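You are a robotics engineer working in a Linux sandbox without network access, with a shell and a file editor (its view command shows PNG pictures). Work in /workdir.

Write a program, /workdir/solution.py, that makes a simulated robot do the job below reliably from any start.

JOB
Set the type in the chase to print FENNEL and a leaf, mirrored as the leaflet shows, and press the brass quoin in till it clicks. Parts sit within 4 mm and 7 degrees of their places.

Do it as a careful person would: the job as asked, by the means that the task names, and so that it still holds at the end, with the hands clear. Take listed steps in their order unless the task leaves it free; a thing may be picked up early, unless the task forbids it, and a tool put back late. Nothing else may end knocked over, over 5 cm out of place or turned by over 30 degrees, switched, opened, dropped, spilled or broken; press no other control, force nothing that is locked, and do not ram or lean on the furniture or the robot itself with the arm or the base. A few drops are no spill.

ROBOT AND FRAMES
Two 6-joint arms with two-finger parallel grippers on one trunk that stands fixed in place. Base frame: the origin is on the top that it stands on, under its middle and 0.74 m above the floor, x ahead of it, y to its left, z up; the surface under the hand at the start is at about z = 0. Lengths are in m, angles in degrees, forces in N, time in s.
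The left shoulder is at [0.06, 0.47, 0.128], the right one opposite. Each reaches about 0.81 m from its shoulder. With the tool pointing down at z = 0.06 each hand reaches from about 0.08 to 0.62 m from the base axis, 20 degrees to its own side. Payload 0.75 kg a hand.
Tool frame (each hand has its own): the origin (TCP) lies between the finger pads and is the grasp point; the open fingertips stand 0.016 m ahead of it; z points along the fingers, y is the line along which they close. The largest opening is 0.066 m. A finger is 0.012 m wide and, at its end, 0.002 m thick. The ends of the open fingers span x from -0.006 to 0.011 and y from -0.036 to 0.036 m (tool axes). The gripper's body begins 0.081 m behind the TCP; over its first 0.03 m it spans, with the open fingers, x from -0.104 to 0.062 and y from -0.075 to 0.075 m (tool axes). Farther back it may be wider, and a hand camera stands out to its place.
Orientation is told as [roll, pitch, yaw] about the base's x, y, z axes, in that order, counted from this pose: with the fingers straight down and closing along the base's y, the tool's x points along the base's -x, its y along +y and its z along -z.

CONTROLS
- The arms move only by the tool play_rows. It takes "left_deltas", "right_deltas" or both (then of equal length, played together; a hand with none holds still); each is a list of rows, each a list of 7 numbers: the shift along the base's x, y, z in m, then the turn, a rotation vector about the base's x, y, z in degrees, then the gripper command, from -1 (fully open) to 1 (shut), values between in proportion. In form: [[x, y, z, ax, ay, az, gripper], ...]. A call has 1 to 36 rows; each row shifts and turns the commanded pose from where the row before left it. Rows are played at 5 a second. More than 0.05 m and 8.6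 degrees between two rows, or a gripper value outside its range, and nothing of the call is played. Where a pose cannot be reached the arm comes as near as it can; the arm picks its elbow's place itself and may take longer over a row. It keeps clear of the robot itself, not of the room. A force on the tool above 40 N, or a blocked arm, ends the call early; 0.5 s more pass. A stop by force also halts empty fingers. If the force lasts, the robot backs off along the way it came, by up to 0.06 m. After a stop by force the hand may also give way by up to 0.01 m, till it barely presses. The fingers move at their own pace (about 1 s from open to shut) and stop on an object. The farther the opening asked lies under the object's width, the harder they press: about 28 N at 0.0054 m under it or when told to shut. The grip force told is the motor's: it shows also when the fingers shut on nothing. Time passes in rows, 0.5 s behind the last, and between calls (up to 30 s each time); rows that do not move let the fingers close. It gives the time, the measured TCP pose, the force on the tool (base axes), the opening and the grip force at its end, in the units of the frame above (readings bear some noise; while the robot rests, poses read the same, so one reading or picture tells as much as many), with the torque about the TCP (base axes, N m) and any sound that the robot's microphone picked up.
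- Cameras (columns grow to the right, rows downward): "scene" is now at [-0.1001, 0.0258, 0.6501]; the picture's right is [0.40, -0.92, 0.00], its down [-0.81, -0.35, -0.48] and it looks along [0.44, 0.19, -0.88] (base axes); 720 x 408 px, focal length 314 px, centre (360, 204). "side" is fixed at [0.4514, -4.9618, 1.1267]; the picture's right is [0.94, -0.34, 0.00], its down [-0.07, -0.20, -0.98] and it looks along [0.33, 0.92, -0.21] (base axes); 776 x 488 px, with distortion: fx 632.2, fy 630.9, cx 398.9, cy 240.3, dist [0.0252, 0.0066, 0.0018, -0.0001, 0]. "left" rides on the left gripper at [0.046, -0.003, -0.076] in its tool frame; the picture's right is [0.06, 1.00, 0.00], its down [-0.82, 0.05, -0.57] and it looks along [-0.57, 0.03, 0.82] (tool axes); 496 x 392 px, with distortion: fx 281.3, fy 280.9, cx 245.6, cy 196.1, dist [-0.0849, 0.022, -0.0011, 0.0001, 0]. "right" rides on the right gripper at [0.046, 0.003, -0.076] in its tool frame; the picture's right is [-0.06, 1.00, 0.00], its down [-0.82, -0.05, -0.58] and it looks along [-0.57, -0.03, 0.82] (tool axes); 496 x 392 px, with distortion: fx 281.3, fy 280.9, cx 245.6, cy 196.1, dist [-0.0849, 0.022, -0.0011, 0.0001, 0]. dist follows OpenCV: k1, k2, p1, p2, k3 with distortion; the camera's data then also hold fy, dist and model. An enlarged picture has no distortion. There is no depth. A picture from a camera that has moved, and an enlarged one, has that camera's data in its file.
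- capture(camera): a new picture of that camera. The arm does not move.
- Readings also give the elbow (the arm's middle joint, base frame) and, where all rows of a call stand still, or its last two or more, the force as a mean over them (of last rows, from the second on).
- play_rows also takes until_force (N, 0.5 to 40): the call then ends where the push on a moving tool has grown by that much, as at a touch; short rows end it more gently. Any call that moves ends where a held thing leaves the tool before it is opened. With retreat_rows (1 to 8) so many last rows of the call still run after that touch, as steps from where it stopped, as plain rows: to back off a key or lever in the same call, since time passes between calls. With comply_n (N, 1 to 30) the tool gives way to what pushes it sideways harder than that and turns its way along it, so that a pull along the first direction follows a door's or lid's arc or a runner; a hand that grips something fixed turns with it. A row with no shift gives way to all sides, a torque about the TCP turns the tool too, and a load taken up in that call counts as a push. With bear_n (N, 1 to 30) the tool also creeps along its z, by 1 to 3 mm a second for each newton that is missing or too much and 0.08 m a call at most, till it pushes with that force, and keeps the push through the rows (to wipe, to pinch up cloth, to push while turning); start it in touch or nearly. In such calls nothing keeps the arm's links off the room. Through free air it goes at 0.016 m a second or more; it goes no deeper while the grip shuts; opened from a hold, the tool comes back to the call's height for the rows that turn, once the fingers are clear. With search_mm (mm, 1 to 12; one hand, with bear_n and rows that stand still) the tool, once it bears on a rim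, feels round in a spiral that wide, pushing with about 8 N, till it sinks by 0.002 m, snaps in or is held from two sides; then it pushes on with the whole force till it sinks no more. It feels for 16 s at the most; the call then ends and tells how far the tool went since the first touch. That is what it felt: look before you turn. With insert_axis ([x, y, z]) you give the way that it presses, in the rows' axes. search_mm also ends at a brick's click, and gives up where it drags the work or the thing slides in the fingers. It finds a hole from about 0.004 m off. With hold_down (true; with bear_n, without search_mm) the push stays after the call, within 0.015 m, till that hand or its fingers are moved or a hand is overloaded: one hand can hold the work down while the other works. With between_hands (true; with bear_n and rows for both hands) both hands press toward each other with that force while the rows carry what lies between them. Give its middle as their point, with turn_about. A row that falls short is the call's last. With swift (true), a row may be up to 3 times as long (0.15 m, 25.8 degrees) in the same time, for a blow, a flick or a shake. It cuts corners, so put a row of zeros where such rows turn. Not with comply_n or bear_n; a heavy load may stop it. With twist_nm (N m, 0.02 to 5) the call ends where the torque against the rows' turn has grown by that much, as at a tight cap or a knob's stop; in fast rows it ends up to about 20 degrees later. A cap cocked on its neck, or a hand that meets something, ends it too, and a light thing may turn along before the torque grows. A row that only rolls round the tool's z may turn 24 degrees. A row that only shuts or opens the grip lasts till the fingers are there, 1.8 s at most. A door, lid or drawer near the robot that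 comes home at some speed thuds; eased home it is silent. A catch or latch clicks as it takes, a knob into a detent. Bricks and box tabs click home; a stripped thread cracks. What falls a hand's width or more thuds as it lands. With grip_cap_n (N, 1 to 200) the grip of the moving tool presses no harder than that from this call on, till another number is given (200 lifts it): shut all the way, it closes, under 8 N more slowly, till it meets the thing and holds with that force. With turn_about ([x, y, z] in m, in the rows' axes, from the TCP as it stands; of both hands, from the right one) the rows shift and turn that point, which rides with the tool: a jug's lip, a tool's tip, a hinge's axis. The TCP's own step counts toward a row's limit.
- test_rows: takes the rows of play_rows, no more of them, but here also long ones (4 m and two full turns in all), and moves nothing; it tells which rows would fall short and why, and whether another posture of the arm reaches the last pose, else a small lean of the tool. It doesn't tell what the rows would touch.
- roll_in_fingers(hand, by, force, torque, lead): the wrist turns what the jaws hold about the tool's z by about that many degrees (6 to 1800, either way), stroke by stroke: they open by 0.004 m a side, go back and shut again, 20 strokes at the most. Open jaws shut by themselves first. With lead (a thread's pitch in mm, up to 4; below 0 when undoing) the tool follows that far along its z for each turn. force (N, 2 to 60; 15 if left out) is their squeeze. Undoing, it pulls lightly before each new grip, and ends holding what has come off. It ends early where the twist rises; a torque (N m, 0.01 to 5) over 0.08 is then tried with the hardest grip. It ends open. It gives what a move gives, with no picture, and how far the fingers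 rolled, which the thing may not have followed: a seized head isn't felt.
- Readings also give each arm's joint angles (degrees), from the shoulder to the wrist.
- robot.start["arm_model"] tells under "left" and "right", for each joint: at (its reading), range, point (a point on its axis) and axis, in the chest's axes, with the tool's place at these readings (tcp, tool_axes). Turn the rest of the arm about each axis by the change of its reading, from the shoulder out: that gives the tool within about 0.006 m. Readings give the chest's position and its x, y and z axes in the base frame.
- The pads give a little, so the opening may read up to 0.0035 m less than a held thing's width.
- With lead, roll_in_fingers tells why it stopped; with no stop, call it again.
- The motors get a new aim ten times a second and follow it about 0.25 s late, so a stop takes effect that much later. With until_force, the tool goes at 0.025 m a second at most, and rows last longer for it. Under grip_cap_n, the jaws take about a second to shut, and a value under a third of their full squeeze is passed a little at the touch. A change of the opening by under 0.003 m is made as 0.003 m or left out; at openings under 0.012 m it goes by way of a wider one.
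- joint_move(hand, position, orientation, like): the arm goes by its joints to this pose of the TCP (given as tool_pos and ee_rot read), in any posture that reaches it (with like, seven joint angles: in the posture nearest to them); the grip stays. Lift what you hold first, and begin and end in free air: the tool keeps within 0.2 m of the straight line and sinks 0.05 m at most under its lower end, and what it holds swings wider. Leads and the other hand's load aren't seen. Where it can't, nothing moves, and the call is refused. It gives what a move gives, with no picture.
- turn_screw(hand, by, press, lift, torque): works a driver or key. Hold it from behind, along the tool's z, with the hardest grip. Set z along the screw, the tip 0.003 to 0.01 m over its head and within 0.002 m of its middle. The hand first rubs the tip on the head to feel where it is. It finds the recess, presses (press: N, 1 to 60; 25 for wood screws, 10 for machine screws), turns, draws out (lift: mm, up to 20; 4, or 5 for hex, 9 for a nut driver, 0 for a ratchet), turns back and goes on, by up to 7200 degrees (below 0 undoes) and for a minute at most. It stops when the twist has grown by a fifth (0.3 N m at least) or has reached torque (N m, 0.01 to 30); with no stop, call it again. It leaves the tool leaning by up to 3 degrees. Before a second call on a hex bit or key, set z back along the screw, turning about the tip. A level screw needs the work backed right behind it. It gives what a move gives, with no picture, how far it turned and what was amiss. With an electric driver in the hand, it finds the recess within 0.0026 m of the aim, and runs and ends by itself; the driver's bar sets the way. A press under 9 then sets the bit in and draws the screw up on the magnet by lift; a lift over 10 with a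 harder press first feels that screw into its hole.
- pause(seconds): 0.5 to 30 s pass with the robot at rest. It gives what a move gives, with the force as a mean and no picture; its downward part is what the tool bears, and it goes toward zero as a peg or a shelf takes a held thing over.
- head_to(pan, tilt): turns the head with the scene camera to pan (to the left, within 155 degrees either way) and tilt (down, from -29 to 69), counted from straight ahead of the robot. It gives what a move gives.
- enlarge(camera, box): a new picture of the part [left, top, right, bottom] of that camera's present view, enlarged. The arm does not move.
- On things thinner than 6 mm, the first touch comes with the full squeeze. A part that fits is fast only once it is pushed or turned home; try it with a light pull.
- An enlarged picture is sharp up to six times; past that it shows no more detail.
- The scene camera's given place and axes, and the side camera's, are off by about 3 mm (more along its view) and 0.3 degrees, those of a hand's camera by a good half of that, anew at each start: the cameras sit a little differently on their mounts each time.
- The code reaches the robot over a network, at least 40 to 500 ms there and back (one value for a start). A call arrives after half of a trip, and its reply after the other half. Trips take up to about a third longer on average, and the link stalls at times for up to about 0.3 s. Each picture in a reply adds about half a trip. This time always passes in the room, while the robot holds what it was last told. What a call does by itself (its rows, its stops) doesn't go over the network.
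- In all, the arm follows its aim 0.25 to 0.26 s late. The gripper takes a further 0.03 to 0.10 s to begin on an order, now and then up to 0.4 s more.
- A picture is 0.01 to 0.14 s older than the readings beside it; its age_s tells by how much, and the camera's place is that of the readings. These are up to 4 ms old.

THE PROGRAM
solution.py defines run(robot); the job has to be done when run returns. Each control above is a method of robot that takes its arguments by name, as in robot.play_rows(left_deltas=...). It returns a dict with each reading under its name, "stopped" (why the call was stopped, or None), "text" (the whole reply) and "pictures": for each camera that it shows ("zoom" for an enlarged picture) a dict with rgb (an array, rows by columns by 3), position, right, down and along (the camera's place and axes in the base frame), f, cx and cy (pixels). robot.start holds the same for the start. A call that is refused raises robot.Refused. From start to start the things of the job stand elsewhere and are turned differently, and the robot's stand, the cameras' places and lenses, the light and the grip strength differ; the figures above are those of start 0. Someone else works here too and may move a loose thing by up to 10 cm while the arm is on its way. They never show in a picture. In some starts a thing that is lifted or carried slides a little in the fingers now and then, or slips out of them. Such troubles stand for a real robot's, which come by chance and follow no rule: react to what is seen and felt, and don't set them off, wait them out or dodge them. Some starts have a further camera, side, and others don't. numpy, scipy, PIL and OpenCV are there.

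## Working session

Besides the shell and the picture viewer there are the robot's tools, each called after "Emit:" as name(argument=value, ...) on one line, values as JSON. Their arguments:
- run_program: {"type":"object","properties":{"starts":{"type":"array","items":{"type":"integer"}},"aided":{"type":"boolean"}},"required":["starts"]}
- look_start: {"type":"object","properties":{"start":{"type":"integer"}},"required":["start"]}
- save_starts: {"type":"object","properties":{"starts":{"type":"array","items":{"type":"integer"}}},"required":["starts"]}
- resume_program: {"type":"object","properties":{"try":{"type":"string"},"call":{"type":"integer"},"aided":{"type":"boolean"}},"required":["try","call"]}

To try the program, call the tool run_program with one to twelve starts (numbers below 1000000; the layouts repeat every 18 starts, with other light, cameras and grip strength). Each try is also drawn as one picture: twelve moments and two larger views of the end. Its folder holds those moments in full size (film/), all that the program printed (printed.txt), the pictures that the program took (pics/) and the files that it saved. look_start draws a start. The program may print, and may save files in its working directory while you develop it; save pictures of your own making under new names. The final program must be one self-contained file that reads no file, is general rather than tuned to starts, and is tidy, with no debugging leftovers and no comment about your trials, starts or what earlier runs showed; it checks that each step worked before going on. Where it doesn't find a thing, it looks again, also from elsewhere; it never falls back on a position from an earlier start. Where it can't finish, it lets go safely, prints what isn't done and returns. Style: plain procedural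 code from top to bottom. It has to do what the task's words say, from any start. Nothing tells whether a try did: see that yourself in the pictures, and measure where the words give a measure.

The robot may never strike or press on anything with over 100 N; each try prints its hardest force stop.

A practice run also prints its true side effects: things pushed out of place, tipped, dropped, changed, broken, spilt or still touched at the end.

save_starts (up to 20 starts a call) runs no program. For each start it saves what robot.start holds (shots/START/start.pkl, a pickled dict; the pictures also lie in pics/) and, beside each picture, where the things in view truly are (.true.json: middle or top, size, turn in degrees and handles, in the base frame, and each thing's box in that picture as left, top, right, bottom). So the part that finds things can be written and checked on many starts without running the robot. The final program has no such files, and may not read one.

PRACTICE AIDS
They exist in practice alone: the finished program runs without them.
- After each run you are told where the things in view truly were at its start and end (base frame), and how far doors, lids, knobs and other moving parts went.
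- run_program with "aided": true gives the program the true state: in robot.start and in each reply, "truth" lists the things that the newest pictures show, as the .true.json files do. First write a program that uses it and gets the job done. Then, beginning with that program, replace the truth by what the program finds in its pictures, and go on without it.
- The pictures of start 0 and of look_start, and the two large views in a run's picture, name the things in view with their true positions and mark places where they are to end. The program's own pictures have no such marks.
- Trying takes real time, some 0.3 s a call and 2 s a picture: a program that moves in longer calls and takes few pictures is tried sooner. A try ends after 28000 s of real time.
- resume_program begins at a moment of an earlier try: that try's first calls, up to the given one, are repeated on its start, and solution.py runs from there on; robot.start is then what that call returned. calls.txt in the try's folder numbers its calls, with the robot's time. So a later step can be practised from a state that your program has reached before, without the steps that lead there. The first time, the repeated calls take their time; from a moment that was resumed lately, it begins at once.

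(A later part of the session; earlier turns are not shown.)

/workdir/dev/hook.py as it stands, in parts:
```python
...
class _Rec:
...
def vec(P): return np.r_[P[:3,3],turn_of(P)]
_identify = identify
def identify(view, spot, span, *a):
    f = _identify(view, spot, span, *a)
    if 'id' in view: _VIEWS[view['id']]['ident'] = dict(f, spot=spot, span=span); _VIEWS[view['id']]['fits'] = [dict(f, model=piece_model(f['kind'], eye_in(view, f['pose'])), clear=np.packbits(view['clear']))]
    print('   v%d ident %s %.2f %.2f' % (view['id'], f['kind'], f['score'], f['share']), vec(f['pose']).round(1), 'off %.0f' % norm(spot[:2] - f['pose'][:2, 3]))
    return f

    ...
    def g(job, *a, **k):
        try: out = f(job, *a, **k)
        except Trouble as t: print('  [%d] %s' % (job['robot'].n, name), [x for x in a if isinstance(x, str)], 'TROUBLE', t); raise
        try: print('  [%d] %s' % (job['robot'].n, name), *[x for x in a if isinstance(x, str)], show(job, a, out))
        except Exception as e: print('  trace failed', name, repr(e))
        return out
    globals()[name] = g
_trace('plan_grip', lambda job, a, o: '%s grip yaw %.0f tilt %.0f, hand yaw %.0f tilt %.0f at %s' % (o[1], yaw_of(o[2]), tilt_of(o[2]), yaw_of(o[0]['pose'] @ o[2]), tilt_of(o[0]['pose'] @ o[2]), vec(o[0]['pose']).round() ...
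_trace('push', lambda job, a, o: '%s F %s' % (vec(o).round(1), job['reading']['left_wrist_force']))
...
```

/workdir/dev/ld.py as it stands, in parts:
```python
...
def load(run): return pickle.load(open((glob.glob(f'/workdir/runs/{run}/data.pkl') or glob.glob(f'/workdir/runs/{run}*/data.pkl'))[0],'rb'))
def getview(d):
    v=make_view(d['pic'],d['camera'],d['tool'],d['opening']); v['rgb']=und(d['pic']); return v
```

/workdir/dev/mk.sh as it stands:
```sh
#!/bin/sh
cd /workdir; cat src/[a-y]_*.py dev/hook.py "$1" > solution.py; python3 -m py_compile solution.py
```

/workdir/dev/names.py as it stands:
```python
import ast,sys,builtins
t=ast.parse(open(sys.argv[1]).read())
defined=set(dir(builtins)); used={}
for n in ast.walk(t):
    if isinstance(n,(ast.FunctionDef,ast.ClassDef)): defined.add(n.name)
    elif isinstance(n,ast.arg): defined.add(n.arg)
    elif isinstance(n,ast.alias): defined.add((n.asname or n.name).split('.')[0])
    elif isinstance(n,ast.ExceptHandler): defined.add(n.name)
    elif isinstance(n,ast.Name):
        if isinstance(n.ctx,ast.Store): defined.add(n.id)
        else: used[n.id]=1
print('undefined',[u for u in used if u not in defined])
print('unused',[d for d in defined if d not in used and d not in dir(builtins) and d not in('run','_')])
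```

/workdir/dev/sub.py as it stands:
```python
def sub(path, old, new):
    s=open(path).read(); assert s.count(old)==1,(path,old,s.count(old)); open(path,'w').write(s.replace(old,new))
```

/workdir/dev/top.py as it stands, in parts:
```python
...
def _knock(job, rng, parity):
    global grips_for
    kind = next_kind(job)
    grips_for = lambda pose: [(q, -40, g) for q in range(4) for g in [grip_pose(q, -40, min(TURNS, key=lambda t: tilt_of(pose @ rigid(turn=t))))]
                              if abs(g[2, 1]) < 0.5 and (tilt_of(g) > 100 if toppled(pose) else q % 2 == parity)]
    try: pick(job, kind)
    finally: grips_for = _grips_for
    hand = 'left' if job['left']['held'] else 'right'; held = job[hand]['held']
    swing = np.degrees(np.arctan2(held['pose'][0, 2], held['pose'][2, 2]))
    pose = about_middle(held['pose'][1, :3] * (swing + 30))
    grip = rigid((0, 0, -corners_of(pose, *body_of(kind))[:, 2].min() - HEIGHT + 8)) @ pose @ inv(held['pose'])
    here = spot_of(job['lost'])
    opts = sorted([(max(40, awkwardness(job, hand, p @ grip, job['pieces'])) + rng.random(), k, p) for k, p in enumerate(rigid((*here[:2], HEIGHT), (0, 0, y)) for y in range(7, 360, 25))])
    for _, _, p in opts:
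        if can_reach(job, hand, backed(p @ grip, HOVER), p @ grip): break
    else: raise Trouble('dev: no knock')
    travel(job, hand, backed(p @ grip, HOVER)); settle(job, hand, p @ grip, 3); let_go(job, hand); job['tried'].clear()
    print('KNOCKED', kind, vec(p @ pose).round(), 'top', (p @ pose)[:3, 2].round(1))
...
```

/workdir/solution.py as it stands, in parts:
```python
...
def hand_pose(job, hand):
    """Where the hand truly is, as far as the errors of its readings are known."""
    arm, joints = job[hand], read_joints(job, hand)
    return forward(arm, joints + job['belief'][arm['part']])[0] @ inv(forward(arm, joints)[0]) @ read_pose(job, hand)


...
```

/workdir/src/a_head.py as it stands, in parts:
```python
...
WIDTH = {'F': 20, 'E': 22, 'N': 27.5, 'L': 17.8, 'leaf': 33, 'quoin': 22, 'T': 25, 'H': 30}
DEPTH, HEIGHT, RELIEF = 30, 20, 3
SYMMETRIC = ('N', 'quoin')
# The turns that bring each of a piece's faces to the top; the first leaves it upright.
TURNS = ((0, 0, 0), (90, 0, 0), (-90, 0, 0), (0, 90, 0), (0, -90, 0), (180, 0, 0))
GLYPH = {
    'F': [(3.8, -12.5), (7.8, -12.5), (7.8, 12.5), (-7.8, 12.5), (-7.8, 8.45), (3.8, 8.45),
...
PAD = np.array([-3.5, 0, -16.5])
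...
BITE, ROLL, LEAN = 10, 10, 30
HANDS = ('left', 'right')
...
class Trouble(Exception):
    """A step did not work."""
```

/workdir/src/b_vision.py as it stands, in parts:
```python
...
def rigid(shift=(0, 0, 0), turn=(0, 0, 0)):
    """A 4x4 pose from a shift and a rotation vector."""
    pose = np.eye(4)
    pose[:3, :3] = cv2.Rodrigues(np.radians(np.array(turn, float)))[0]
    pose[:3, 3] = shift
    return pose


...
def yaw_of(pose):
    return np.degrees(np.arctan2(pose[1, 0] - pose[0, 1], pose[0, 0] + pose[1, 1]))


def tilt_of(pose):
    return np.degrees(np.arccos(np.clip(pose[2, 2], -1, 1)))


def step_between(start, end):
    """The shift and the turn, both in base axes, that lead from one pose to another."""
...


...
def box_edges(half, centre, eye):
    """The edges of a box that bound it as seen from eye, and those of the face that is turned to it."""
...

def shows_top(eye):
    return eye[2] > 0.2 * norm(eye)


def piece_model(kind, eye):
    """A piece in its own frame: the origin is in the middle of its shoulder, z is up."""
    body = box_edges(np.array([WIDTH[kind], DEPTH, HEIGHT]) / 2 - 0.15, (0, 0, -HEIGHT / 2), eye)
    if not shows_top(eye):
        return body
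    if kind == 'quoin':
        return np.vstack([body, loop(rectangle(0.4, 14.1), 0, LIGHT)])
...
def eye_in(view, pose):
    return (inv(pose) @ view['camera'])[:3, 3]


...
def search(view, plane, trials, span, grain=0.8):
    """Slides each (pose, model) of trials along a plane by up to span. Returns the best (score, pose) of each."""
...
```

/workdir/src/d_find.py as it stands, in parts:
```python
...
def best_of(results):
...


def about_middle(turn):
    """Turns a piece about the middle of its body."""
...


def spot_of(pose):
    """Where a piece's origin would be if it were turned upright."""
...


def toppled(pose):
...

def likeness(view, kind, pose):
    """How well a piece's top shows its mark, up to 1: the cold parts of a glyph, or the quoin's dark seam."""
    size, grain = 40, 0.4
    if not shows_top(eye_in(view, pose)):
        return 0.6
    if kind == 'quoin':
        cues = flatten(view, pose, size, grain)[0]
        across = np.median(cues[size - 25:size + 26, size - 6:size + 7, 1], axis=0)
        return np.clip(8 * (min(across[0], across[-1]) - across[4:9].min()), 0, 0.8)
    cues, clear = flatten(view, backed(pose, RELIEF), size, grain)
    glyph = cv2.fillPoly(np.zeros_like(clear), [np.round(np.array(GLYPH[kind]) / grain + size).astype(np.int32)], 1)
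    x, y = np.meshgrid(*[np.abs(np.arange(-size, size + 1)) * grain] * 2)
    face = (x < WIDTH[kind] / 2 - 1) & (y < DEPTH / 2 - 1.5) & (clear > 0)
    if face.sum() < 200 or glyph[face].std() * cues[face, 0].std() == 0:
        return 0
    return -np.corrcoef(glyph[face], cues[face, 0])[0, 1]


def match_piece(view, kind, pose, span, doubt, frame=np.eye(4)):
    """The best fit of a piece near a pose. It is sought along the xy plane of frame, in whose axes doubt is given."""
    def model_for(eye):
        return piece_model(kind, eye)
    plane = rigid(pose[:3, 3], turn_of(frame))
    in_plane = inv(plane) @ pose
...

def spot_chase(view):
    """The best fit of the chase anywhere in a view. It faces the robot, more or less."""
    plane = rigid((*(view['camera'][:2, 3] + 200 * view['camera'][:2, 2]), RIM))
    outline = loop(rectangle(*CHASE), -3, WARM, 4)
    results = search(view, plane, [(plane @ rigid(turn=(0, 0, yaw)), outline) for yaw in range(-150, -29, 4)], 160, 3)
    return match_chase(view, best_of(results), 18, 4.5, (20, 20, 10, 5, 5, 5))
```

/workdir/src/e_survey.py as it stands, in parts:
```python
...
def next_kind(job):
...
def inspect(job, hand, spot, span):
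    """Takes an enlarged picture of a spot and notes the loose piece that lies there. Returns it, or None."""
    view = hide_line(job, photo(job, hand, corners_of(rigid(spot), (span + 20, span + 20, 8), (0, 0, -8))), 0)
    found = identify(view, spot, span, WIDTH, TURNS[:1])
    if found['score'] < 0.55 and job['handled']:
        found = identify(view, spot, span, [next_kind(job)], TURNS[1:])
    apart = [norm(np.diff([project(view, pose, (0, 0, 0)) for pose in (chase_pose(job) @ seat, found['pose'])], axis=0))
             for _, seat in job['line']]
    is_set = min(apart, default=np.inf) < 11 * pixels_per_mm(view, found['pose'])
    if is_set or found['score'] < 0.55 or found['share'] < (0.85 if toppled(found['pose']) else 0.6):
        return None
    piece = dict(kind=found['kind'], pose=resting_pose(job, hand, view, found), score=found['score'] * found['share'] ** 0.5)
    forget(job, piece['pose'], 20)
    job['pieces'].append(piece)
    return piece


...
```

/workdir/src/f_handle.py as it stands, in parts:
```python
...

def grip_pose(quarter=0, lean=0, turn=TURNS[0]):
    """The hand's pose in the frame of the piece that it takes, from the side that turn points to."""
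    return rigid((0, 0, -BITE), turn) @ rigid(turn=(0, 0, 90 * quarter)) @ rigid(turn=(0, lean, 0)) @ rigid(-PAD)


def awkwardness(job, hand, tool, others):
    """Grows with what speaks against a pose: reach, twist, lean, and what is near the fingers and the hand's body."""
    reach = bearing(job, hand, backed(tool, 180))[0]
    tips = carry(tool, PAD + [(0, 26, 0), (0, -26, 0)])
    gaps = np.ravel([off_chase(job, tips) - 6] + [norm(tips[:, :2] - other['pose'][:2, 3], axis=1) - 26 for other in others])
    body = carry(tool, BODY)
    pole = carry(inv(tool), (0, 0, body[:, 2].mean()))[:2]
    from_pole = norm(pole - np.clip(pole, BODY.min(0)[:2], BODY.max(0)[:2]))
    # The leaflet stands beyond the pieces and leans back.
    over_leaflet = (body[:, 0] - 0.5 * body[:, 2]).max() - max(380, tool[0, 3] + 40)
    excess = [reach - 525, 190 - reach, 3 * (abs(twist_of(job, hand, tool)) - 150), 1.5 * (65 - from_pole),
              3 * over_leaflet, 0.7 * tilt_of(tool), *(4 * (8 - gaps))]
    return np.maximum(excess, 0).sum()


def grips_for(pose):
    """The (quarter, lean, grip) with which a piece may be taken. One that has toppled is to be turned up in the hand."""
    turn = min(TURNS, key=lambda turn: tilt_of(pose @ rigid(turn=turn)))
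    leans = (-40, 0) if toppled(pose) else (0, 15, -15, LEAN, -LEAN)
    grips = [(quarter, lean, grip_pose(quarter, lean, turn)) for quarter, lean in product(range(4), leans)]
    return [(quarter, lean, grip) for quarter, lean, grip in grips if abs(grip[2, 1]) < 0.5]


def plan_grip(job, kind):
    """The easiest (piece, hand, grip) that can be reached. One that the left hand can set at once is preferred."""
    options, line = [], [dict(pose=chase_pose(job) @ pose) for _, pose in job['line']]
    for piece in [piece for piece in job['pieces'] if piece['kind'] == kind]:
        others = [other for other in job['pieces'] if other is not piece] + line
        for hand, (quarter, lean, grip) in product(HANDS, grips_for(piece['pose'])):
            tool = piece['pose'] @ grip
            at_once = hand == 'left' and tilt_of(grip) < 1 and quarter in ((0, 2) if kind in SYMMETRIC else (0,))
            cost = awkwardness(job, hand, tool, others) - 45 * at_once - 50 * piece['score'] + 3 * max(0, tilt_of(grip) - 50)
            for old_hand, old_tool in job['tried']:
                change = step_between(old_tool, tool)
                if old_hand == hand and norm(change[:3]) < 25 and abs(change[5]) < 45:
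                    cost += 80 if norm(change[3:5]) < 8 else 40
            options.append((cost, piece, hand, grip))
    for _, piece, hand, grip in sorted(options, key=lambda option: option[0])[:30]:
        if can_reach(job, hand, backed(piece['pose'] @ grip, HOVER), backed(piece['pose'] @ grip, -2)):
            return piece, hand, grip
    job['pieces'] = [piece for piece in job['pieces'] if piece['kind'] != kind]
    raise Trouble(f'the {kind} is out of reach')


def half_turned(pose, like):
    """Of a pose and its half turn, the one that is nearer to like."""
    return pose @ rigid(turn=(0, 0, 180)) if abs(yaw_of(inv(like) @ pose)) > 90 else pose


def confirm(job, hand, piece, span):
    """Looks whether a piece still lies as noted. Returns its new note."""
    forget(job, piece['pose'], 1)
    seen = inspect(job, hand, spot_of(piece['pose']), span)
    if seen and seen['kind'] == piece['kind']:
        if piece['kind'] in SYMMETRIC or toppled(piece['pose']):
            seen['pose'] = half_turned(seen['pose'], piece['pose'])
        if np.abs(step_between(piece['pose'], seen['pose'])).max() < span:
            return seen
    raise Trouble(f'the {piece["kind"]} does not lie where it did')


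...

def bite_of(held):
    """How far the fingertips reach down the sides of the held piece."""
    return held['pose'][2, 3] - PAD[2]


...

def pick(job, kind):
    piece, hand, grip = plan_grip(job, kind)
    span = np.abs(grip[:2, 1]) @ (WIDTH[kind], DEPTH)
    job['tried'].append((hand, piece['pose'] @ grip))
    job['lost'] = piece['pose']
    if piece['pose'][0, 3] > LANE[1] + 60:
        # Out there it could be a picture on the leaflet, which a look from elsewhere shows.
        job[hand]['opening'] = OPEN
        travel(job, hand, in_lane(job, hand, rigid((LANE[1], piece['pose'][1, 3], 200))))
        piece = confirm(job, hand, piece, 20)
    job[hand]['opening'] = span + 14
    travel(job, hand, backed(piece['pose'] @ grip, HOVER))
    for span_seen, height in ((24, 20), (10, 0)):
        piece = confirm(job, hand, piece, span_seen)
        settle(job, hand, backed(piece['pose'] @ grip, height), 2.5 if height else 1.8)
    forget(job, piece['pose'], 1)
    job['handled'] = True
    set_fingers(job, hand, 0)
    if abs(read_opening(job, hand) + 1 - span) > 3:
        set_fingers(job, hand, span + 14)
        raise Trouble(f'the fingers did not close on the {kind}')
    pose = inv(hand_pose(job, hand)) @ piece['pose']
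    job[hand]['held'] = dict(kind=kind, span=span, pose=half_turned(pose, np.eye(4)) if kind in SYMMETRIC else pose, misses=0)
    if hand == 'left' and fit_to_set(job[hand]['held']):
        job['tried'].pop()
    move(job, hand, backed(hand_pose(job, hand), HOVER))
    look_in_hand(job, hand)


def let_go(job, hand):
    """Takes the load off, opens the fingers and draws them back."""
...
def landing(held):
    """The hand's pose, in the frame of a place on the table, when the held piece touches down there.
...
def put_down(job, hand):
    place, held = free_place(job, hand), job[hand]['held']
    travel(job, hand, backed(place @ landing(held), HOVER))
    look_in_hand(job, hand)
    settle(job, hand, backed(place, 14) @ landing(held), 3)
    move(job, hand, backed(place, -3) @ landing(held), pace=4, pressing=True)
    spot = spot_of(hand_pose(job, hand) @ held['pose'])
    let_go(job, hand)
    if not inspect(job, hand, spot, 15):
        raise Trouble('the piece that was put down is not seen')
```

View /tmp/a.png

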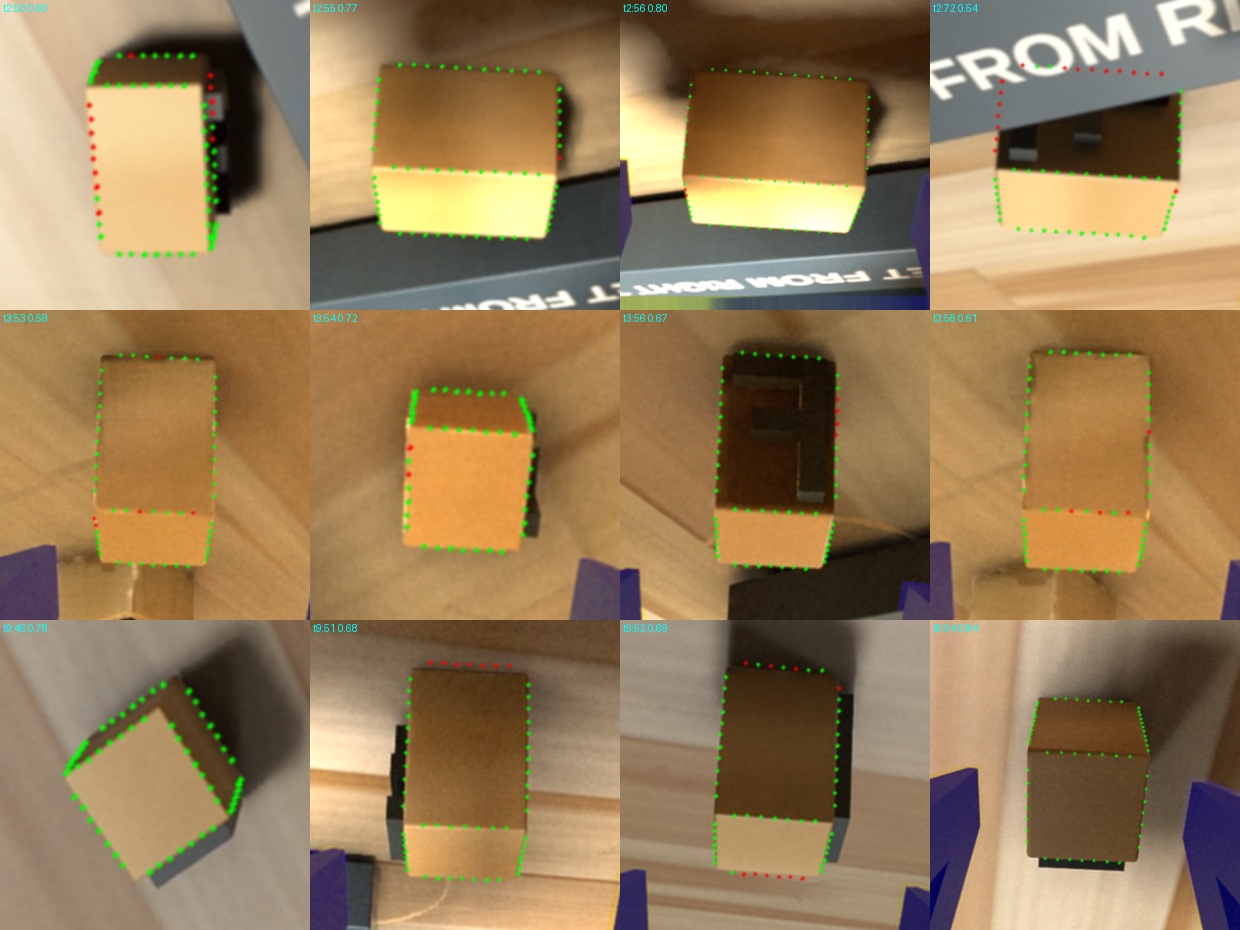

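```bash
cd /workdir && python3 - <<'E'
exec(open('dev/sub.py').read())
sub('src/a_head.py', """# The turns that bring each of a piece's faces to the top; the first leaves it upright.
TURNS = ((0, 0, 0), (90, 0, 0), (-90, 0, 0), (0, 90, 0), (0, -90, 0), (180, 0, 0))
""", """# The ways in which a piece can stand, as (kind, turn); the turns that topple it; all turns that keep a box's axes.
UPRIGHT = [(kind, (0, 0, half)) for kind in WIDTH for half in (0, 180) if not (half and kind in SYMMETRIC)]
TOPPLES = ((90, 0, 0), (0, 90, 0), (180, 0, 0))
QUARTER_TURNS = Rotation.create_group('O').as_rotvec(degrees=True)
""")
sub('src/b_vision.py', '''def shows_top(eye):
    return eye[2] > 0.2 * norm(eye)


def piece_model(kind, eye):
    """A piece in its own frame: the origin is in the middle of its shoulder, z is up."""
    body = box_edges(np.array([WIDTH[kind], DEPTH, HEIGHT]) / 2 - 0.15, (0, 0, -HEIGHT / 2), eye)
    if not shows_top(eye):
        return body
''', '''def size_of(kind):
    return np.array([WIDTH[kind], DEPTH, HEIGHT])


def piece_model(kind, eye, bare):
    """A piece in its own frame: the origin is in the middle of its shoulder, z is up. A bare one is just the body."""
    body = box_edges(size_of(kind) / 2 - 0.15, (0, 0, -HEIGHT / 2), eye)
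    if bare:
        return body
''')
sub('src/d_find.py', '''    if not shows_top(eye_in(view, pose)):
        return 0.6
''', '''    if toppled(pose):
        return 0.6
''')
sub('src/d_find.py', '''        return piece_model(kind, eye)
''', '''        return piece_model(kind, eye, toppled(pose))
''')
s = open('src/d_find.py').read()
a, b = s.index('def identify('), s.index('def spot_chase(')
s = s[:a] + '''def identify(view, spot, span, ways):
    """The piece that explains the most edges near a spot. ways lists the (kind, turn) that it may have."""
    fits = []
    for kind, turn in ways:
        poses = [rigid(spot, (0, 0, yaw)) @ about_middle(turn) for yaw in range(0, 180, 10)]
        trials = [(pose, piece_model(kind, eye_in(view, pose), toppled(pose))) for pose in poses]
        fits.append(match_piece(view, kind, best_of(search(view, rigid(spot), trials, span, 1)), 3, (5, 5, 6, 3, 3, 8)))
    return max(fits, key=lambda found: (found['score'] - 0.5) * found['seen'])


def look_alike(kind, pose, like):
    """Of the poses of a piece that can't be told from this one, the one that is turned most nearly like another."""
    if toppled(pose):
        size, turns = size_of(kind), [about_middle(turn) for turn in QUARTER_TURNS]
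        turns = [turn for turn in turns if toppled(pose @ turn) and np.abs(np.abs(turn[:3, :3]) @ size - size).max() < 3.5]
    else:
        turns = [about_middle(turn) for other, turn in UPRIGHT if other == kind][:0] or [np.eye(4)]
    return min((pose @ turn for turn in turns), key=lambda other: norm(step_between(other, like)[3:]))


''' + s[b:]
s = s.replace("""        turns = [about_middle(turn) for other, turn in UPRIGHT if other == kind][:0] or [np.eye(4)]
""", """        turns = [about_middle((0, 0, half)) for half in ((0, 180) if kind in SYMMETRIC else (0,))]
""")
open('src/d_find.py', 'w').write(s)
sub('src/e_survey.py', "identify(view, spot, span, WIDTH, TURNS[:1])", "identify(view, spot, span, UPRIGHT)")
sub('src/e_survey.py', "identify(view, spot, span, [next_kind(job)], TURNS[1:])", "identify(view, spot, span, [(next_kind(job), turn) for turn in TOPPLES])")

s = open('src/f_handle.py').read()
a, b = s.index('def grip_pose('), s.index('def awkwardness(')
s = s[:a] + '''def grip_pose(turn=(0, 0, 0), lean=0):
    """The hand's pose in the frame of the piece that it takes."""
    return rigid((0, 0, -BITE), turn) @ rigid(turn=(0, lean, 0)) @ rigid(-PAD)


def grips_for(pose):
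    """The grips from above with which a piece may be taken. One that has toppled is to be turned up in the hand."""
    leans = (-LEAN - 5, 0) if toppled(pose) else (0, 15, -15, LEAN, -LEAN)
    grips = [grip_pose(turn, lean) for turn in QUARTER_TURNS if not toppled(pose @ rigid(turn=turn)) for lean in leans]
    return [grip for grip in grips if abs(grip[2, 1]) < 0.5]


def hold_of(kind, pose):
    """The note of a piece that has this pose in the hand."""
    pose = pose if toppled(pose) else look_alike(kind, pose, np.eye(4))
    return dict(kind=kind, pose=pose, span=np.round(np.abs(pose[1, :3])) @ size_of(kind), misses=0)


def bite_of(held):
    """How far the fingertips reach down the sides of the held piece."""
    return held['pose'][2, 3] - PAD[2]


def fit_to_set(held):
    return tilt_of(held['pose']) < 9 and abs(yaw_of(held['pose'])) < 20 and bite_of(held) > 3.5 and held['misses'] < 2


''' + s[b:]
a, b = s.index('def grips_for(pose):\n    """The (quarter'), s.index('def plan_grip(')
s = s[:a] + s[b:]
a, b = s.index('def half_turned('), s.index('def confirm(')
s = s[:a] + s[b:]
a, b = s.rindex('def bite_of('), s.index('def pick(')
s = s[:a] + s[b:]
open('src/f_handle.py', 'w').write(s)
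sub('src/f_handle.py', """        for hand, (quarter, lean, grip) in product(HANDS, grips_for(piece['pose'])):
            tool = piece['pose'] @ grip
            at_once = hand == 'left' and tilt_of(grip) < 1 and quarter in ((0, 2) if kind in SYMMETRIC else (0,))
            cost = awkwardness(job, hand, tool, others) - 45 * at_once - 50 * piece['score'] + 3 * max(0, tilt_of(grip) - 50)
""", """        for hand, grip in product(HANDS, grips_for(piece['pose'])):
            tool = piece['pose'] @ grip
            at_once = hand == 'left' and fit_to_set(hold_of(kind, inv(grip)))
            cost = awkwardness(job, hand, tool, others) - 45 * at_once - 50 * piece['score'] + 3 * max(0, tilt_of(grip) - 55)
""")
sub('src/f_handle.py', """        if piece['kind'] in SYMMETRIC or toppled(piece['pose']):
            seen['pose'] = half_turned(seen['pose'], piece['pose'])
""", """        seen['pose'] = look_alike(piece['kind'], seen['pose'], piece['pose'])
""")
sub('src/f_handle.py', "span = np.abs(grip[:2, 1]) @ (WIDTH[kind], DEPTH)", "span = hold_of(kind, inv(grip))['span']")
sub('src/f_handle.py', """    pose = inv(hand_pose(job, hand)) @ piece['pose']
    job[hand]['held'] = dict(kind=kind, span=span, pose=half_turned(pose, np.eye(4)) if kind in SYMMETRIC else pose, misses=0)
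""", """    job[hand]['held'] = hold_of(kind, inv(hand_pose(job, hand)) @ piece['pose'])
""")
sub('src/f_handle.py', """    spot = spot_of(hand_pose(job, hand) @ held['pose'])
    let_go(job, hand)
    if not inspect(job, hand, spot, 15):
        raise Trouble('the piece that was put down is not seen')
""", """    pose = hand_pose(job, hand) @ held['pose']
    let_go(job, hand)
    seen = inspect(job, hand, spot_of(pose), 15)
    if not seen:
        raise Trouble('the piece that was put down is not seen')
    if toppled(seen['pose']):
        # If the face that was turned up is blank, the next one round is taken for the top.
        seen['pose'] = look_alike(seen['kind'], seen['pose'], pose if toppled(pose) else place @ about_middle((0, 120, 0)))
""")
sub('dev/hook.py', "piece_model(f['kind'], eye_in(view, f['pose']))", "piece_model(f['kind'], eye_in(view, f['pose']), toppled(f['pose']))")
sub('dev/hook.py', "vec(f['pose']).round(1), 'off %.0f'", "spot_of(f['pose']).round(1), 'yaw %.0f' % yaw_of(f['pose']) if not toppled(f['pose']) else 'top %s long %s' % (f['pose'][:3, 2].round(1), f['pose'][:3, 1].round(1)), 'off %.0f'")
sub('dev/hook.py', "vec(o[0]['pose']).round()))", "(spot_of(o[0]['pose']).round(), o[0]['pose'][:3, 2].round(1))))")
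sub('dev/top.py', """[(q, -40, g) for q in range(4) for g in [grip_pose(q, -40, min(TURNS, key=lambda t: tilt_of(pose @ rigid(turn=t))))]
                              if abs(g[2, 1]) < 0.5 and (tilt_of(g) > 100 if toppled(pose) else q % 2 == parity)]""", """[g for t in QUARTER_TURNS if not toppled(pose @ rigid(turn=t)) for g in [grip_pose(t, -40)]
                              if abs(g[2, 1]) < 0.5 and (tilt_of(g) > 100 if toppled(pose) else round(abs(g[0, 1])) == parity)]""")
E
sh dev/mk.sh dev/top.py && python3 dev/names.py solution.py; sed -n 1,130p src/f_handle.py; python3 - <<'E'
exec(open('/workdir/dev/ld.py').read())
for k in ('F','quoin','N','leaf','L'):
    P=rigid((200,100,20),(0,0,30))
    print(k,[ (round(tilt_of(g)),round(yaw_of(g)),hold_of(k,inv(g))['span'],fit_to_set(hold_of(k,inv(g)))) for g in grips_for(P) if tilt_of(g)<1])
    for t in TOPPLES:
        Q=P@about_middle(t); print('   ',t,[(round(tilt_of(g)),hold_of(k,inv(g))['span'],round(tilt_of(landing(hold_of(k,inv(g))))),round(tilt_of(landing(hold_of(k,inv(g)))@inv(g)))) for g in grips_for(Q)])
    print('   next',look_alike(k,P@about_middle((180,0,0)),P@about_middle((0,120,0)))[:3,2])
E
```

```text
undefined []
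unused ['_truth', None, '__getattr__', 't0', '__init__', '_done']


# ---------------------------------------------------------------- picking up and putting down

def grip_pose(turn=(0, 0, 0), lean=0):
    """The hand's pose in the frame of the piece that it takes."""
    return rigid((0, 0, -BITE), turn) @ rigid(turn=(0, lean, 0)) @ rigid(-PAD)


def grips_for(pose):
    """The grips from above with which a piece may be taken. One that has toppled is to be turned up in the hand."""
    leans = (-LEAN - 5, 0) if toppled(pose) else (0, 15, -15, LEAN, -LEAN)
    grips = [grip_pose(turn, lean) for turn in QUARTER_TURNS if not toppled(pose @ rigid(turn=turn)) for lean in leans]
    return [grip for grip in grips if abs(grip[2, 1]) < 0.5]


def hold_of(kind, pose):
    """The note of a piece that has this pose in the hand."""
    pose = pose if toppled(pose) else look_alike(kind, pose, np.eye(4))
    return dict(kind=kind, pose=pose, span=np.round(np.abs(pose[1, :3])) @ size_of(kind), misses=0)


def bite_of(held):
    """How far the fingertips reach down the sides of the held piece."""
    return held['pose'][2, 3] - PAD[2]


def fit_to_set(held):
    return tilt_of(held['pose']) < 9 and abs(yaw_of(held['pose'])) < 20 and bite_of(held) > 3.5 and held['misses'] < 2


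def awkwardness(job, hand, tool, others):
    """Grows with what speaks against a pose: reach, twist, lean, and what is near the fingers and the hand's body."""
    reach = bearing(job, hand, backed(tool, 180))[0]
    tips = carry(tool, PAD + [(0, 26, 0), (0, -26, 0)])
    gaps = np.ravel([off_chase(job, tips) - 6] + [norm(tips[:, :2] - other['pose'][:2, 3], axis=1) - 26 for other in others])
    body = carry(tool, BODY)
    pole = carry(inv(tool), (0, 0, body[:, 2].mean()))[:2]
    from_pole = norm(pole - np.clip(pole, BODY.min(0)[:2], BODY.max(0)[:2]))
    # The leaflet stands beyond the pieces and leans back.
    over_leaflet = (body[:, 0] - 0.5 * body[:, 2]).max() - max(380, tool[0, 3] + 40)
    excess = [reach - 525, 190 - reach, 3 * (abs(twist_of(job, hand, tool)) - 150), 1.5 * (65 - from_pole),
              3 * over_leaflet, 0.7 * tilt_of(tool), *(4 * (8 - gaps))]
    return np.maximum(excess, 0).sum()


def plan_grip(job, kind):
    """The easiest (piece, hand, grip) that can be reached. One that the left hand can set at once is preferred."""
    options, line = [], [dict(pose=chase_pose(job) @ pose) for _, pose in job['line']]
    for piece in [piece for piece in job['pieces'] if piece['kind'] == kind]:
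        others = [other for other in job['pieces'] if other is not piece] + line
        for hand, grip in product(HANDS, grips_for(piece['pose'])):
            tool = piece['pose'] @ grip
            at_once = hand == 'left' and fit_to_set(hold_of(kind, inv(grip)))
            cost = awkwardness(job, hand, tool, others) - 45 * at_once - 50 * piece['score'] + 3 * max(0, tilt_of(grip) - 55)
            for old_hand, old_tool in job['tried']:
                change = step_between(old_tool, tool)
                if old_hand == hand and norm(change[:3]) < 25 and abs(change[5]) < 45:
                    cost += 80 if norm(change[3:5]) < 8 else 40
            options.append((cost, piece, hand, grip))
    for _, piece, hand, grip in sorted(options, key=lambda option: option[0])[:30]:
        if can_reach(job, hand, backed(piece['pose'] @ grip, HOVER), backed(piece['pose'] @ grip, -2)):
            return piece, hand, grip
    job['pieces'] = [piece for piece in job['pieces'] if piece['kind'] != kind]
    raise Trouble(f'the {kind} is out of reach')


def confirm(job, hand, piece, span):
    """Looks whether a piece still lies as noted. Returns its new note."""
    forget(job, piece['pose'], 1)
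    seen = inspect(job, hand, spot_of(piece['pose']), span)
    if seen and seen['kind'] == piece['kind']:
        seen['pose'] = look_alike(piece['kind'], seen['pose'], piece['pose'])
        if np.abs(step_between(piece['pose'], seen['pose'])).max() < span:
            return seen
    raise Trouble(f'the {piece["kind"]} does not lie where it did')


def look_in_hand(job, hand, also=()):
    """Finds how the held piece sits in the fingers. Returns the view, which takes in the points of also, too."""
    held, tool = job[hand]['held'], hand_pose(job, hand)
    view = photo(job, hand, np.vstack([corners_of(tool @ held['pose'], (22, 22, 10), (0, 0, -8)), *also]))
    fits = [(0.5, held['pose'])]
    # It may have slid down and swung about the line between the fingertips.
    for swing in (0, 12, -12, 24, -24, 36, -36):
        guess = rigid(PAD - (0, 0, 3 if swing else 0), (0, swing, 0)) @ rigid(-PAD) @ held['pose']
        found = match_piece(view, held['kind'], tool @ guess, 8, (3, 2, 4, 2, 6, 2), tool)
        pose = inv(tool) @ found['pose']
        fits.append((found['score'] - 0.05 * abs(pose[1, 3]) - 0.002 * abs(swing), pose))
        if fits[-1][0] > 0.78:
            break
    held['pose'] = best_of(fits)
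    return hide(view, tool @ held['pose'], *body_of(held['kind']))


def pick(job, kind):
    piece, hand, grip = plan_grip(job, kind)
    span = hold_of(kind, inv(grip))['span']
    job['tried'].append((hand, piece['pose'] @ grip))
    job['lost'] = piece['pose']
    if piece['pose'][0, 3] > LANE[1] + 60:
        # Out there it could be a picture on the leaflet, which a look from elsewhere shows.
        job[hand]['opening'] = OPEN
        travel(job, hand, in_lane(job, hand, rigid((LANE[1], piece['pose'][1, 3], 200))))
        piece = confirm(job, hand, piece, 20)
    job[hand]['opening'] = span + 14
    travel(job, hand, backed(piece['pose'] @ grip, HOVER))
    for span_seen, height in ((24, 20), (10, 0)):
        piece = confirm(job, hand, piece, span_seen)
        settle(job, hand, backed(piece['pose'] @ grip, height), 2.5 if height else 1.8)
    forget(job, piece['pose'], 1)
    job['handled'] = True
    set_fingers(job, hand, 0)
    if abs(read_opening(job, hand) + 1 - span) > 3:
        set_fingers(job, hand, span + 14)
        raise Trouble(f'the fingers did not close on the {kind}')
    job[hand]['held'] = hold_of(kind, inv(hand_pose(job, hand)) @ piece['pose'])
    if hand == 'left' and fit_to_set(job[hand]['held']):
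        job['tried'].pop()
    move(job, hand, backed(hand_pose(job, hand), HOVER))
    look_in_hand(job, hand)


def let_go(job, hand):
    """Takes the load off, opens the fingers and draws them back."""
    move(job, hand, hand_pose(job, hand))
    held, job[hand]['held'] = job[hand]['held'], None
    job['lost'] = hand_pose(job, hand)
    set_fingers(job, hand, held['span'] + 12)
    move(job, hand, backed(hand_pose(job, hand), HOVER))
F [(0, 180, np.float64(30.0), np.False_), (0, 0, np.float64(30.0), True), (0, 90, np.float64(20.0), np.False_), (0, -90, np.float64(20.0), np.False_)]
    (90, 0, 0) [(55, np.float64(20.0), 30, 25), (90, np.float64(20.0), 30, 60), (125, np.float64(20.0), 30, 95), (90, np.float64(20.0), 30, 60)]
    (0, 90, 0) [(125, np.float64(30.0), 30, 95), (90, np.float64(30.0), 30, 60), (55, np.float64(30.0), 30, 25), (90, np.float64(30.0), 30, 60)]
    (180, 0, 0) [(145, np.float64(30.0), 30, 115), (180, np.float64(30.0), 30, 150), (145, np.float64(30.0), 30, 115), (180, np.float64(30.0), 30, 150), (145, np.float64(20.0), 30, 115), (180, np.float64(20.0), 30, 150), (145, np.float64(20.0), 30, 115), (180, np.float64(20.0), 30, 150)]
   next [ 0.87  0.5  -0.  ]
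quoin [(0, 180, np.float64(30.0), True), (0, 0, np.float64(30.0), True), (0, 90, np.float64(22.0), np.False_), (0, -90, np.float64(22.0), np.False_)]
    (90, 0, 0) [(55, np.float64(22.0), 30, 25), (90, np.float64(22.0), 30, 60), (125, np.float64(22.0), 30, 95), (90, np.float64(22.0), 30, 60)]
    (0, 90, 0) [(125, np.float64(30.0), 30, 95), (90, np.float64(30.0), 30, 60), (55, np.float64(30.0), 30, 25), (90, np.float64(30.0), 30, 60)]
    (180, 0, 0) [(145, np.float64(30.0), 30, 115), (180, np.float64(30.0), 30, 150), (145, np.float64(30.0), 30, 115), (180, np.float64(30.0), 30, 150), (145, np.float64(22.0), 30, 115), (180, np.float64(22.0), 30, 150), (145, np.float64(22.0), 30, 115), (180, np.float64(22.0), 30, 150)]
   next [ 0.87  0.5  -0.  ]
N [(0, 180, np.float64(30.0), True), (0, 0, np.float64(30.0), True), (0, 90, np.float64(27.5), np.False_), (0, -90, np.float64(27.5), np.False_)]
    (90, 0, 0) [(55, np.float64(27.5), 30, 25), (90, np.float64(27.5), 30, 60), (125, np.float64(27.5), 30, 95), (90, np.float64(27.5), 30, 60)]
    (0, 90, 0) [(125, np.float64(30.0), 30, 95), (90, np.float64(30.0), 30, 60), (55, np.float64(30.0), 30, 25), (90, np.float64(30.0), 30, 60)]
    (180, 0, 0) [(145, np.float64(30.0), 30, 115), (180, np.float64(30.0), 30, 150), (145, np.float64(30.0), 30, 115), (180, np.float64(30.0), 30, 150), (145, np.float64(27.5), 30, 115), (180, np.float64(27.5), 30, 150), (145, np.float64(27.5), 30, 115), (180, np.float64(27.5), 30, 150)]
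   next [ 0. -0. -1.]
leaf [(0, 180, np.float64(30.0), np.False_), (0, 0, np.float64(30.0), True), (0, 90, np.float64(33.0), np.False_), (0, -90, np.float64(33.0), np.False_)]
    (90, 0, 0) [(55, np.float64(33.0), 30, 25), (90, np.float64(33.0), 30, 60), (125, np.float64(33.0), 30, 95), (90, np.float64(33.0), 30, 60)]
    (0, 90, 0) [(125, np.float64(30.0), 30, 95), (90, np.float64(30.0), 30, 60), (55, np.float64(30.0), 30, 25), (90, np.float64(30.0), 30, 60)]
    (180, 0, 0) [(145, np.float64(30.0), 30, 115), (180, np.float64(30.0), 30, 150), (145, np.float64(30.0), 30, 115), (180, np.float64(30.0), 30, 150), (145, np.float64(33.0), 30, 115), (180, np.float64(33.0), 30, 150), (145, np.float64(33.0), 30, 115), (180, np.float64(33.0), 30, 150)]
   next [ 0. -0. -1.]
L [(0, 180, np.float64(30.0), np.False_), (0, 0, np.float64(30.0), True), (0, 90, np.float64(17.8), np.False_), (0, -90, np.float64(17.8), np.False_)]
    (90, 0, 0) [(55, np.float64(17.8), 30, 25), (90, np.float64(17.8), 30, 60), (125, np.float64(17.8), 30, 95), (90, np.float64(17.8), 30, 60)]
    (0, 90, 0) [(125, np.float64(30.0), 30, 95), (90, np.float64(30.0), 30, 60), (55, np.float64(30.0), 30, 25), (90, np.float64(30.0), 30, 60)]
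    (180, 0, 0) [(145, np.float64(30.0), 30, 115), (180, np.float64(30.0), 30, 150), (145, np.float64(30.0), 30, 115), (180, np.float64(30.0), 30, 150), (145, np.float64(17.8), 30, 115), (180, np.float64(17.8), 30, 150), (145, np.float64(17.8), 30, 115), (180, np.float64(17.8), 30, 150)]
   next [ 0.87  0.5  -0.  ]
```

```bash
cd /workdir && python3 - <<'E'
exec(open('dev/sub.py').read())
sub('src/f_handle.py', """        seen['pose'] = look_alike(seen['kind'], seen['pose'], pose if toppled(pose) else place @ about_middle((0, 120, 0)))
""", """        onward = place @ about_middle((0, np.copysign(120, -held['pose'][2, 0]), 0))
        seen['pose'] = look_alike(seen['kind'], seen['pose'], pose if toppled(pose) else onward)
""")
E
sh dev/mk.sh dev/top.py && python3 dev/names.py solution.py; python3 - <<'E'
exec(open('/workdir/dev/ld.py').read())
# the roll goes on in the same sense: the new top must be opposite the face that was up before
for t in ((0,90,0),(0,-90,0)):
    Q=rigid((200,100,20),(0,0,30))@about_middle(t); g=min(grips_for(Q),key=tilt_of); held=hold_of('F',inv(g)); was_up=Q[2,:3]
    onward=about_middle((0, np.copysign(120, -held['pose'][2, 0]), 0))
    print(was_up, look_alike('F',about_middle((180,0,0)),onward)[:3,2])
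D=load('021_start3'); d=D['views'][54]; v=getview(d); o=d['ident']
t=time.time(); f=identify(v,o['spot'],o['span'],[('F',t) for t in TOPPLES]); print(f['score'],f['share'],spot_of(f['pose']),time.time()-t)
E
```

```text
undefined []
unused ['_done', None, 't0', '__init__', '_truth', '__getattr__']
[-1.  0.  0.] [ 1.  0. -0.]
[1. 0. 0.] [-1.  0. -0.]
0.7173028910573169 1.0 [283.82 274.78  25.05] 0.13511395454406738
```

Emit:
run_program(starts=[2,3,9])

```text
start 2: the program ran to its end; ended at 1418 s after 721 calls; force stops 0; side effects: none; picture: runs/022_start2/film.png
truly, at the start (base frame, m): leaf ornament block middle [0.2, 0.437, 0.012], turned 141.0 degrees; letter l block middle [0.084, 0.06, 0.012], turned 63.0 degrees; letter e block middle [0.34, 0.015, 0.012], turned -107.0 degrees; letter n block middle [0.083, 0.287, 0.012], turned -96.0 degrees; letter n block middle [0.33, 0.248, 0.012], turned -154.0 degrees; letter e block middle [0.348, -0.098, 0.012], turned -53.0 degrees; letter f block middle [0.09, 0.121, 0.012], turned -154.0 degrees; brass quoin middle [0.111, -0.175, 0.01], turned 142.0 degrees; yard calathea middle [0.573, -0.505, 0.095], turned -111.0 degrees; leaflet middle [0.504, 0.235, 0.133], turned -84.0 degrees; yard fern middle [0.58, 0.7, 0.1], turned -178.0 degrees; letter t block middle [0.27, 0.17, 0.012], turned -90.0 degrees
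truly, at the end (base frame, m): leaf ornament block middle [0.175, 0.157, 0.023], turned -90.0 degrees; letter l block middle [0.175, 0.131, 0.023], turned -90.0 degrees; letter e block middle [0.175, 0.033, 0.023], turned -90.0 degrees; letter n block middle [0.176, 0.086, 0.023], turned -90.0 degrees; letter n block middle [0.175, 0.058, 0.023], turned -90.0 degrees; letter e block middle [0.176, 0.111, 0.023], turned -90.0 degrees; letter f block middle [0.175, 0.012, 0.023], turned -90.0 degrees; brass quoin middle [0.175, 0.186, 0.021], turned 90.0 degrees; yard calathea middle [0.573, -0.505, 0.095], turned -111.0 degrees; leaflet middle [0.504, 0.235, 0.133], turned -84.0 degrees; letter t block middle [0.27, 0.17, 0.012], turned -90.0 degrees; yard fern middle [0.58, 0.7, 0.1], turned -178.0 degrees; type chase middle [0.175, 0.1, 0.011], turned -90.0 degrees
None snap
  [719] press 15 [(array([-3. , -4.2, 15.6, -2.7,  0.7,  1.9]), [1.7, -0.2, 16.9]), (array([-3. , -4.2, 15.5, -2.6,  0.7,  1.9]), [2.3, 1.2, 21.1])]
  [720] sight_chase 0.84 [ 0.1 -1.   0.7 -0.5 -0.1  0.5]
  [720] check_seat quoin v265 0.77 [-87.4  -0.2  13.4   0.1  -0.   -0.1] want -86.5
The line is set and the quoin has clicked.
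......................................................................................................................................................
......................................................................................................................................................
......................................................................................................................................................
......................................................................................................................................................
......................................................................................................................................................
......................................................................................................................................................
......................................................................................................................................................
......................................................................................................................................................
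......................................................................................................................................................
......................................................................................................................................................
......................................................................................................................................................
......................................................................................................................................................
......................................................................................................................................................
......................................................................................................................................................
calls 721 views 266 cpu 225 clock [1418.1]

start 3: the program ran to its end; ended at 532 s after 275 calls; force stops 0; side effects: none; picture: runs/022_start3/film.png
truly, at the start (base frame, m): leaf ornament block middle [0.117, 0.076, 0.012], turned -58.0 degrees; letter l block middle [0.148, -0.029, 0.012], turned 27.0 degrees; letter e block middle [0.197, -0.207, 0.012], turned -68.0 degrees; letter n block middle [0.104, 0.151, 0.012], turned -83.0 degrees; letter n block middle [0.336, 0.341, 0.012], turned 2.0 degrees; letter e block middle [0.1, 0.018, 0.012], turned -179.0 degrees; letter f block middle [0.282, 0.276, 0.012], turned -101.0 degrees; brass quoin middle [0.283, -0.125, 0.01], turned -51.0 degrees; letter h block middle [0.37, 0.03, 0.012], turned -90.0 degrees; type chase middle [0.275, 0.1, 0.011], turned -90.0 degrees; letter t block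 middle [0.37, 0.17, 0.012], turned -90.0 degrees; leaflet middle [0.595, 0.181, 0.133], turned -103.0 degrees
truly, at the end (base frame, m): leaf ornament block middle [0.117, 0.076, 0.012], turned -58.0 degrees; letter l block middle [0.148, -0.029, 0.012], turned 27.0 degrees; letter e block middle [0.197, -0.207, 0.012], turned -68.0 degrees; letter n block middle [0.104, 0.151, 0.012], turned -83.0 degrees; letter n block middle [0.336, 0.341, 0.012], turned 2.0 degrees; letter e block middle [0.1, 0.018, 0.012], turned -179.0 degrees; letter f block middle [0.224, 0.382, 0.01], turned -40.0 degrees; brass quoin middle [0.283, -0.125, 0.01], turned -51.0 degrees; letter t block middle [0.37, 0.17, 0.012], turned -90.0 degrees; type chase middle [0.275, 0.1, 0.011], turned -90.0 degrees; yard calathea middle [0.673, -0.505, 0.095], turned -111.0 degrees; leaflet middle [0.595, 0.181, 0.133], turned -103.0 degrees
ay([229., 387.,  25.]), array([ 0.7, -0.7, -0. ]))
   v114 ident F 0.09 1.00 [231.6 375.7  25.2] yaw 136 off 12
   v114 ident F 0.63 1.00 [224.7 379.3  18.8] top [-0.  0. -1.] long [ 0.7  0.7 -0. ] off 8
  [274] pick ['F'] TROUBLE the F does not lie where it did
Trouble: the F does not lie where it did.
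Not set: F, E, N, N, E, L, leaf, quoin.
......................................................................................................................................................
......................................................................................................................................................
......................................................................................................................................................
......................................................................................................................................................
......................................................................................................................................................
......................................................................................................................................................
......................................................................................................................................................
......................................................................................................................................................
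......................................................................................................................................................
......................................................................................................................................................
......................................................................................................................................................
......................................................................................................................................................
......................................................................................................................................................
......................................................................................................................................................
calls 275 views 115 cpu 98 clock [532.2]

start 9: the program ran to its end; ended at 1211 s after 696 calls; force stops 0; side effects: none; picture: runs/022_start9/film.png
truly, at the start (base frame, m): leaf ornament block middle [0.28, 0.376, 0.012], turned -14.0 degrees; letter l block middle [0.306, -0.149, 0.012], turned -2.0 degrees; letter e block middle [0.317, -0.085, 0.012], turned -69.0 degrees; letter n block middle [0.203, 0.495, 0.012], turned -52.0 degrees; letter n block middle [0.196, 0.358, 0.012], turned -3.0 degrees; letter e block middle [0.143, 0.006, 0.012], turned 163.0 degrees; letter f block middle [0.117, 0.297, 0.012], turned 140.0 degrees; brass quoin middle [0.152, -0.151, 0.01], turned 131.0 degrees; yard calathea middle [0.623, -0.455, 0.095], turned -111.0 degrees; letter t block middle [0.32, 0.22, 0.012], turned -90.0 degrees; leaflet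 middle [0.533, 0.178, 0.133], turned -101.0 degrees; type chase middle [0.225, 0.15, 0.011], turned -90.0 degrees; letter h block middle [0.32, 0.08, 0.012], turned -90.0 degrees
truly, at the end (base frame, m): leaf ornament block middle [0.225, 0.207, 0.023], turned -90.0 degrees; letter l block middle [0.225, 0.181, 0.023], turned -90.0 degrees; letter e block middle [0.225, 0.083, 0.023], turned -90.0 degrees; letter n block middle [0.225, 0.136, 0.023], turned -90.0 degrees; letter n block middle [0.225, 0.108, 0.023], turned -90.0 degrees; letter e block middle [0.225, 0.161, 0.023], turned -90.0 degrees; letter f block middle [0.225, 0.062, 0.023], turned -90.0 degrees; brass quoin middle [0.225, 0.236, 0.021], turned -90.0 degrees; letter t block middle [0.32, 0.22, 0.012], turned -90.0 degrees; yard calathea middle [0.623, -0.455, 0.095], turned -111.0 degrees; type chase middle [0.225, 0.15, 0.011], turned -90.0 degrees; leaflet middle [0.533, 0.178, 0.133], turned -101.0 degrees; letter h block middle [0.32, 0.08, 0.012], turned -90.0 degrees
one snap
  [694] press 15 [(array([-0.6,  5.3, 15.8,  0.8,  1.5, -3. ]), [-1.1, 1.2, 22.1]), (array([-0.7,  4.8, 15.1,  0.6,  1.5, -2.9]), [-3.1, 3.6, 19.6])]
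  [695] sight_chase 0.87 [ 1.5 -1.4  0.5 -0.2  0.3  0.2]
  [695] check_seat quoin v200 0.72 [-87.2  -0.3  12.3   0.3   1.6  -0.1] want -86.5
The line is set and the quoin has clicked.
......................................................................................................................................................
......................................................................................................................................................
......................................................................................................................................................
......................................................................................................................................................
......................................................................................................................................................
......................................................................................................................................................
......................................................................................................................................................
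......................................................................................................................................................
......................................................................................................................................................
......................................................................................................................................................
......................................................................................................................................................
......................................................................................................................................................
......................................................................................................................................................
......................................................................................................................................................
calls 696 views 201 cpu 162 clock [1211.1]
```

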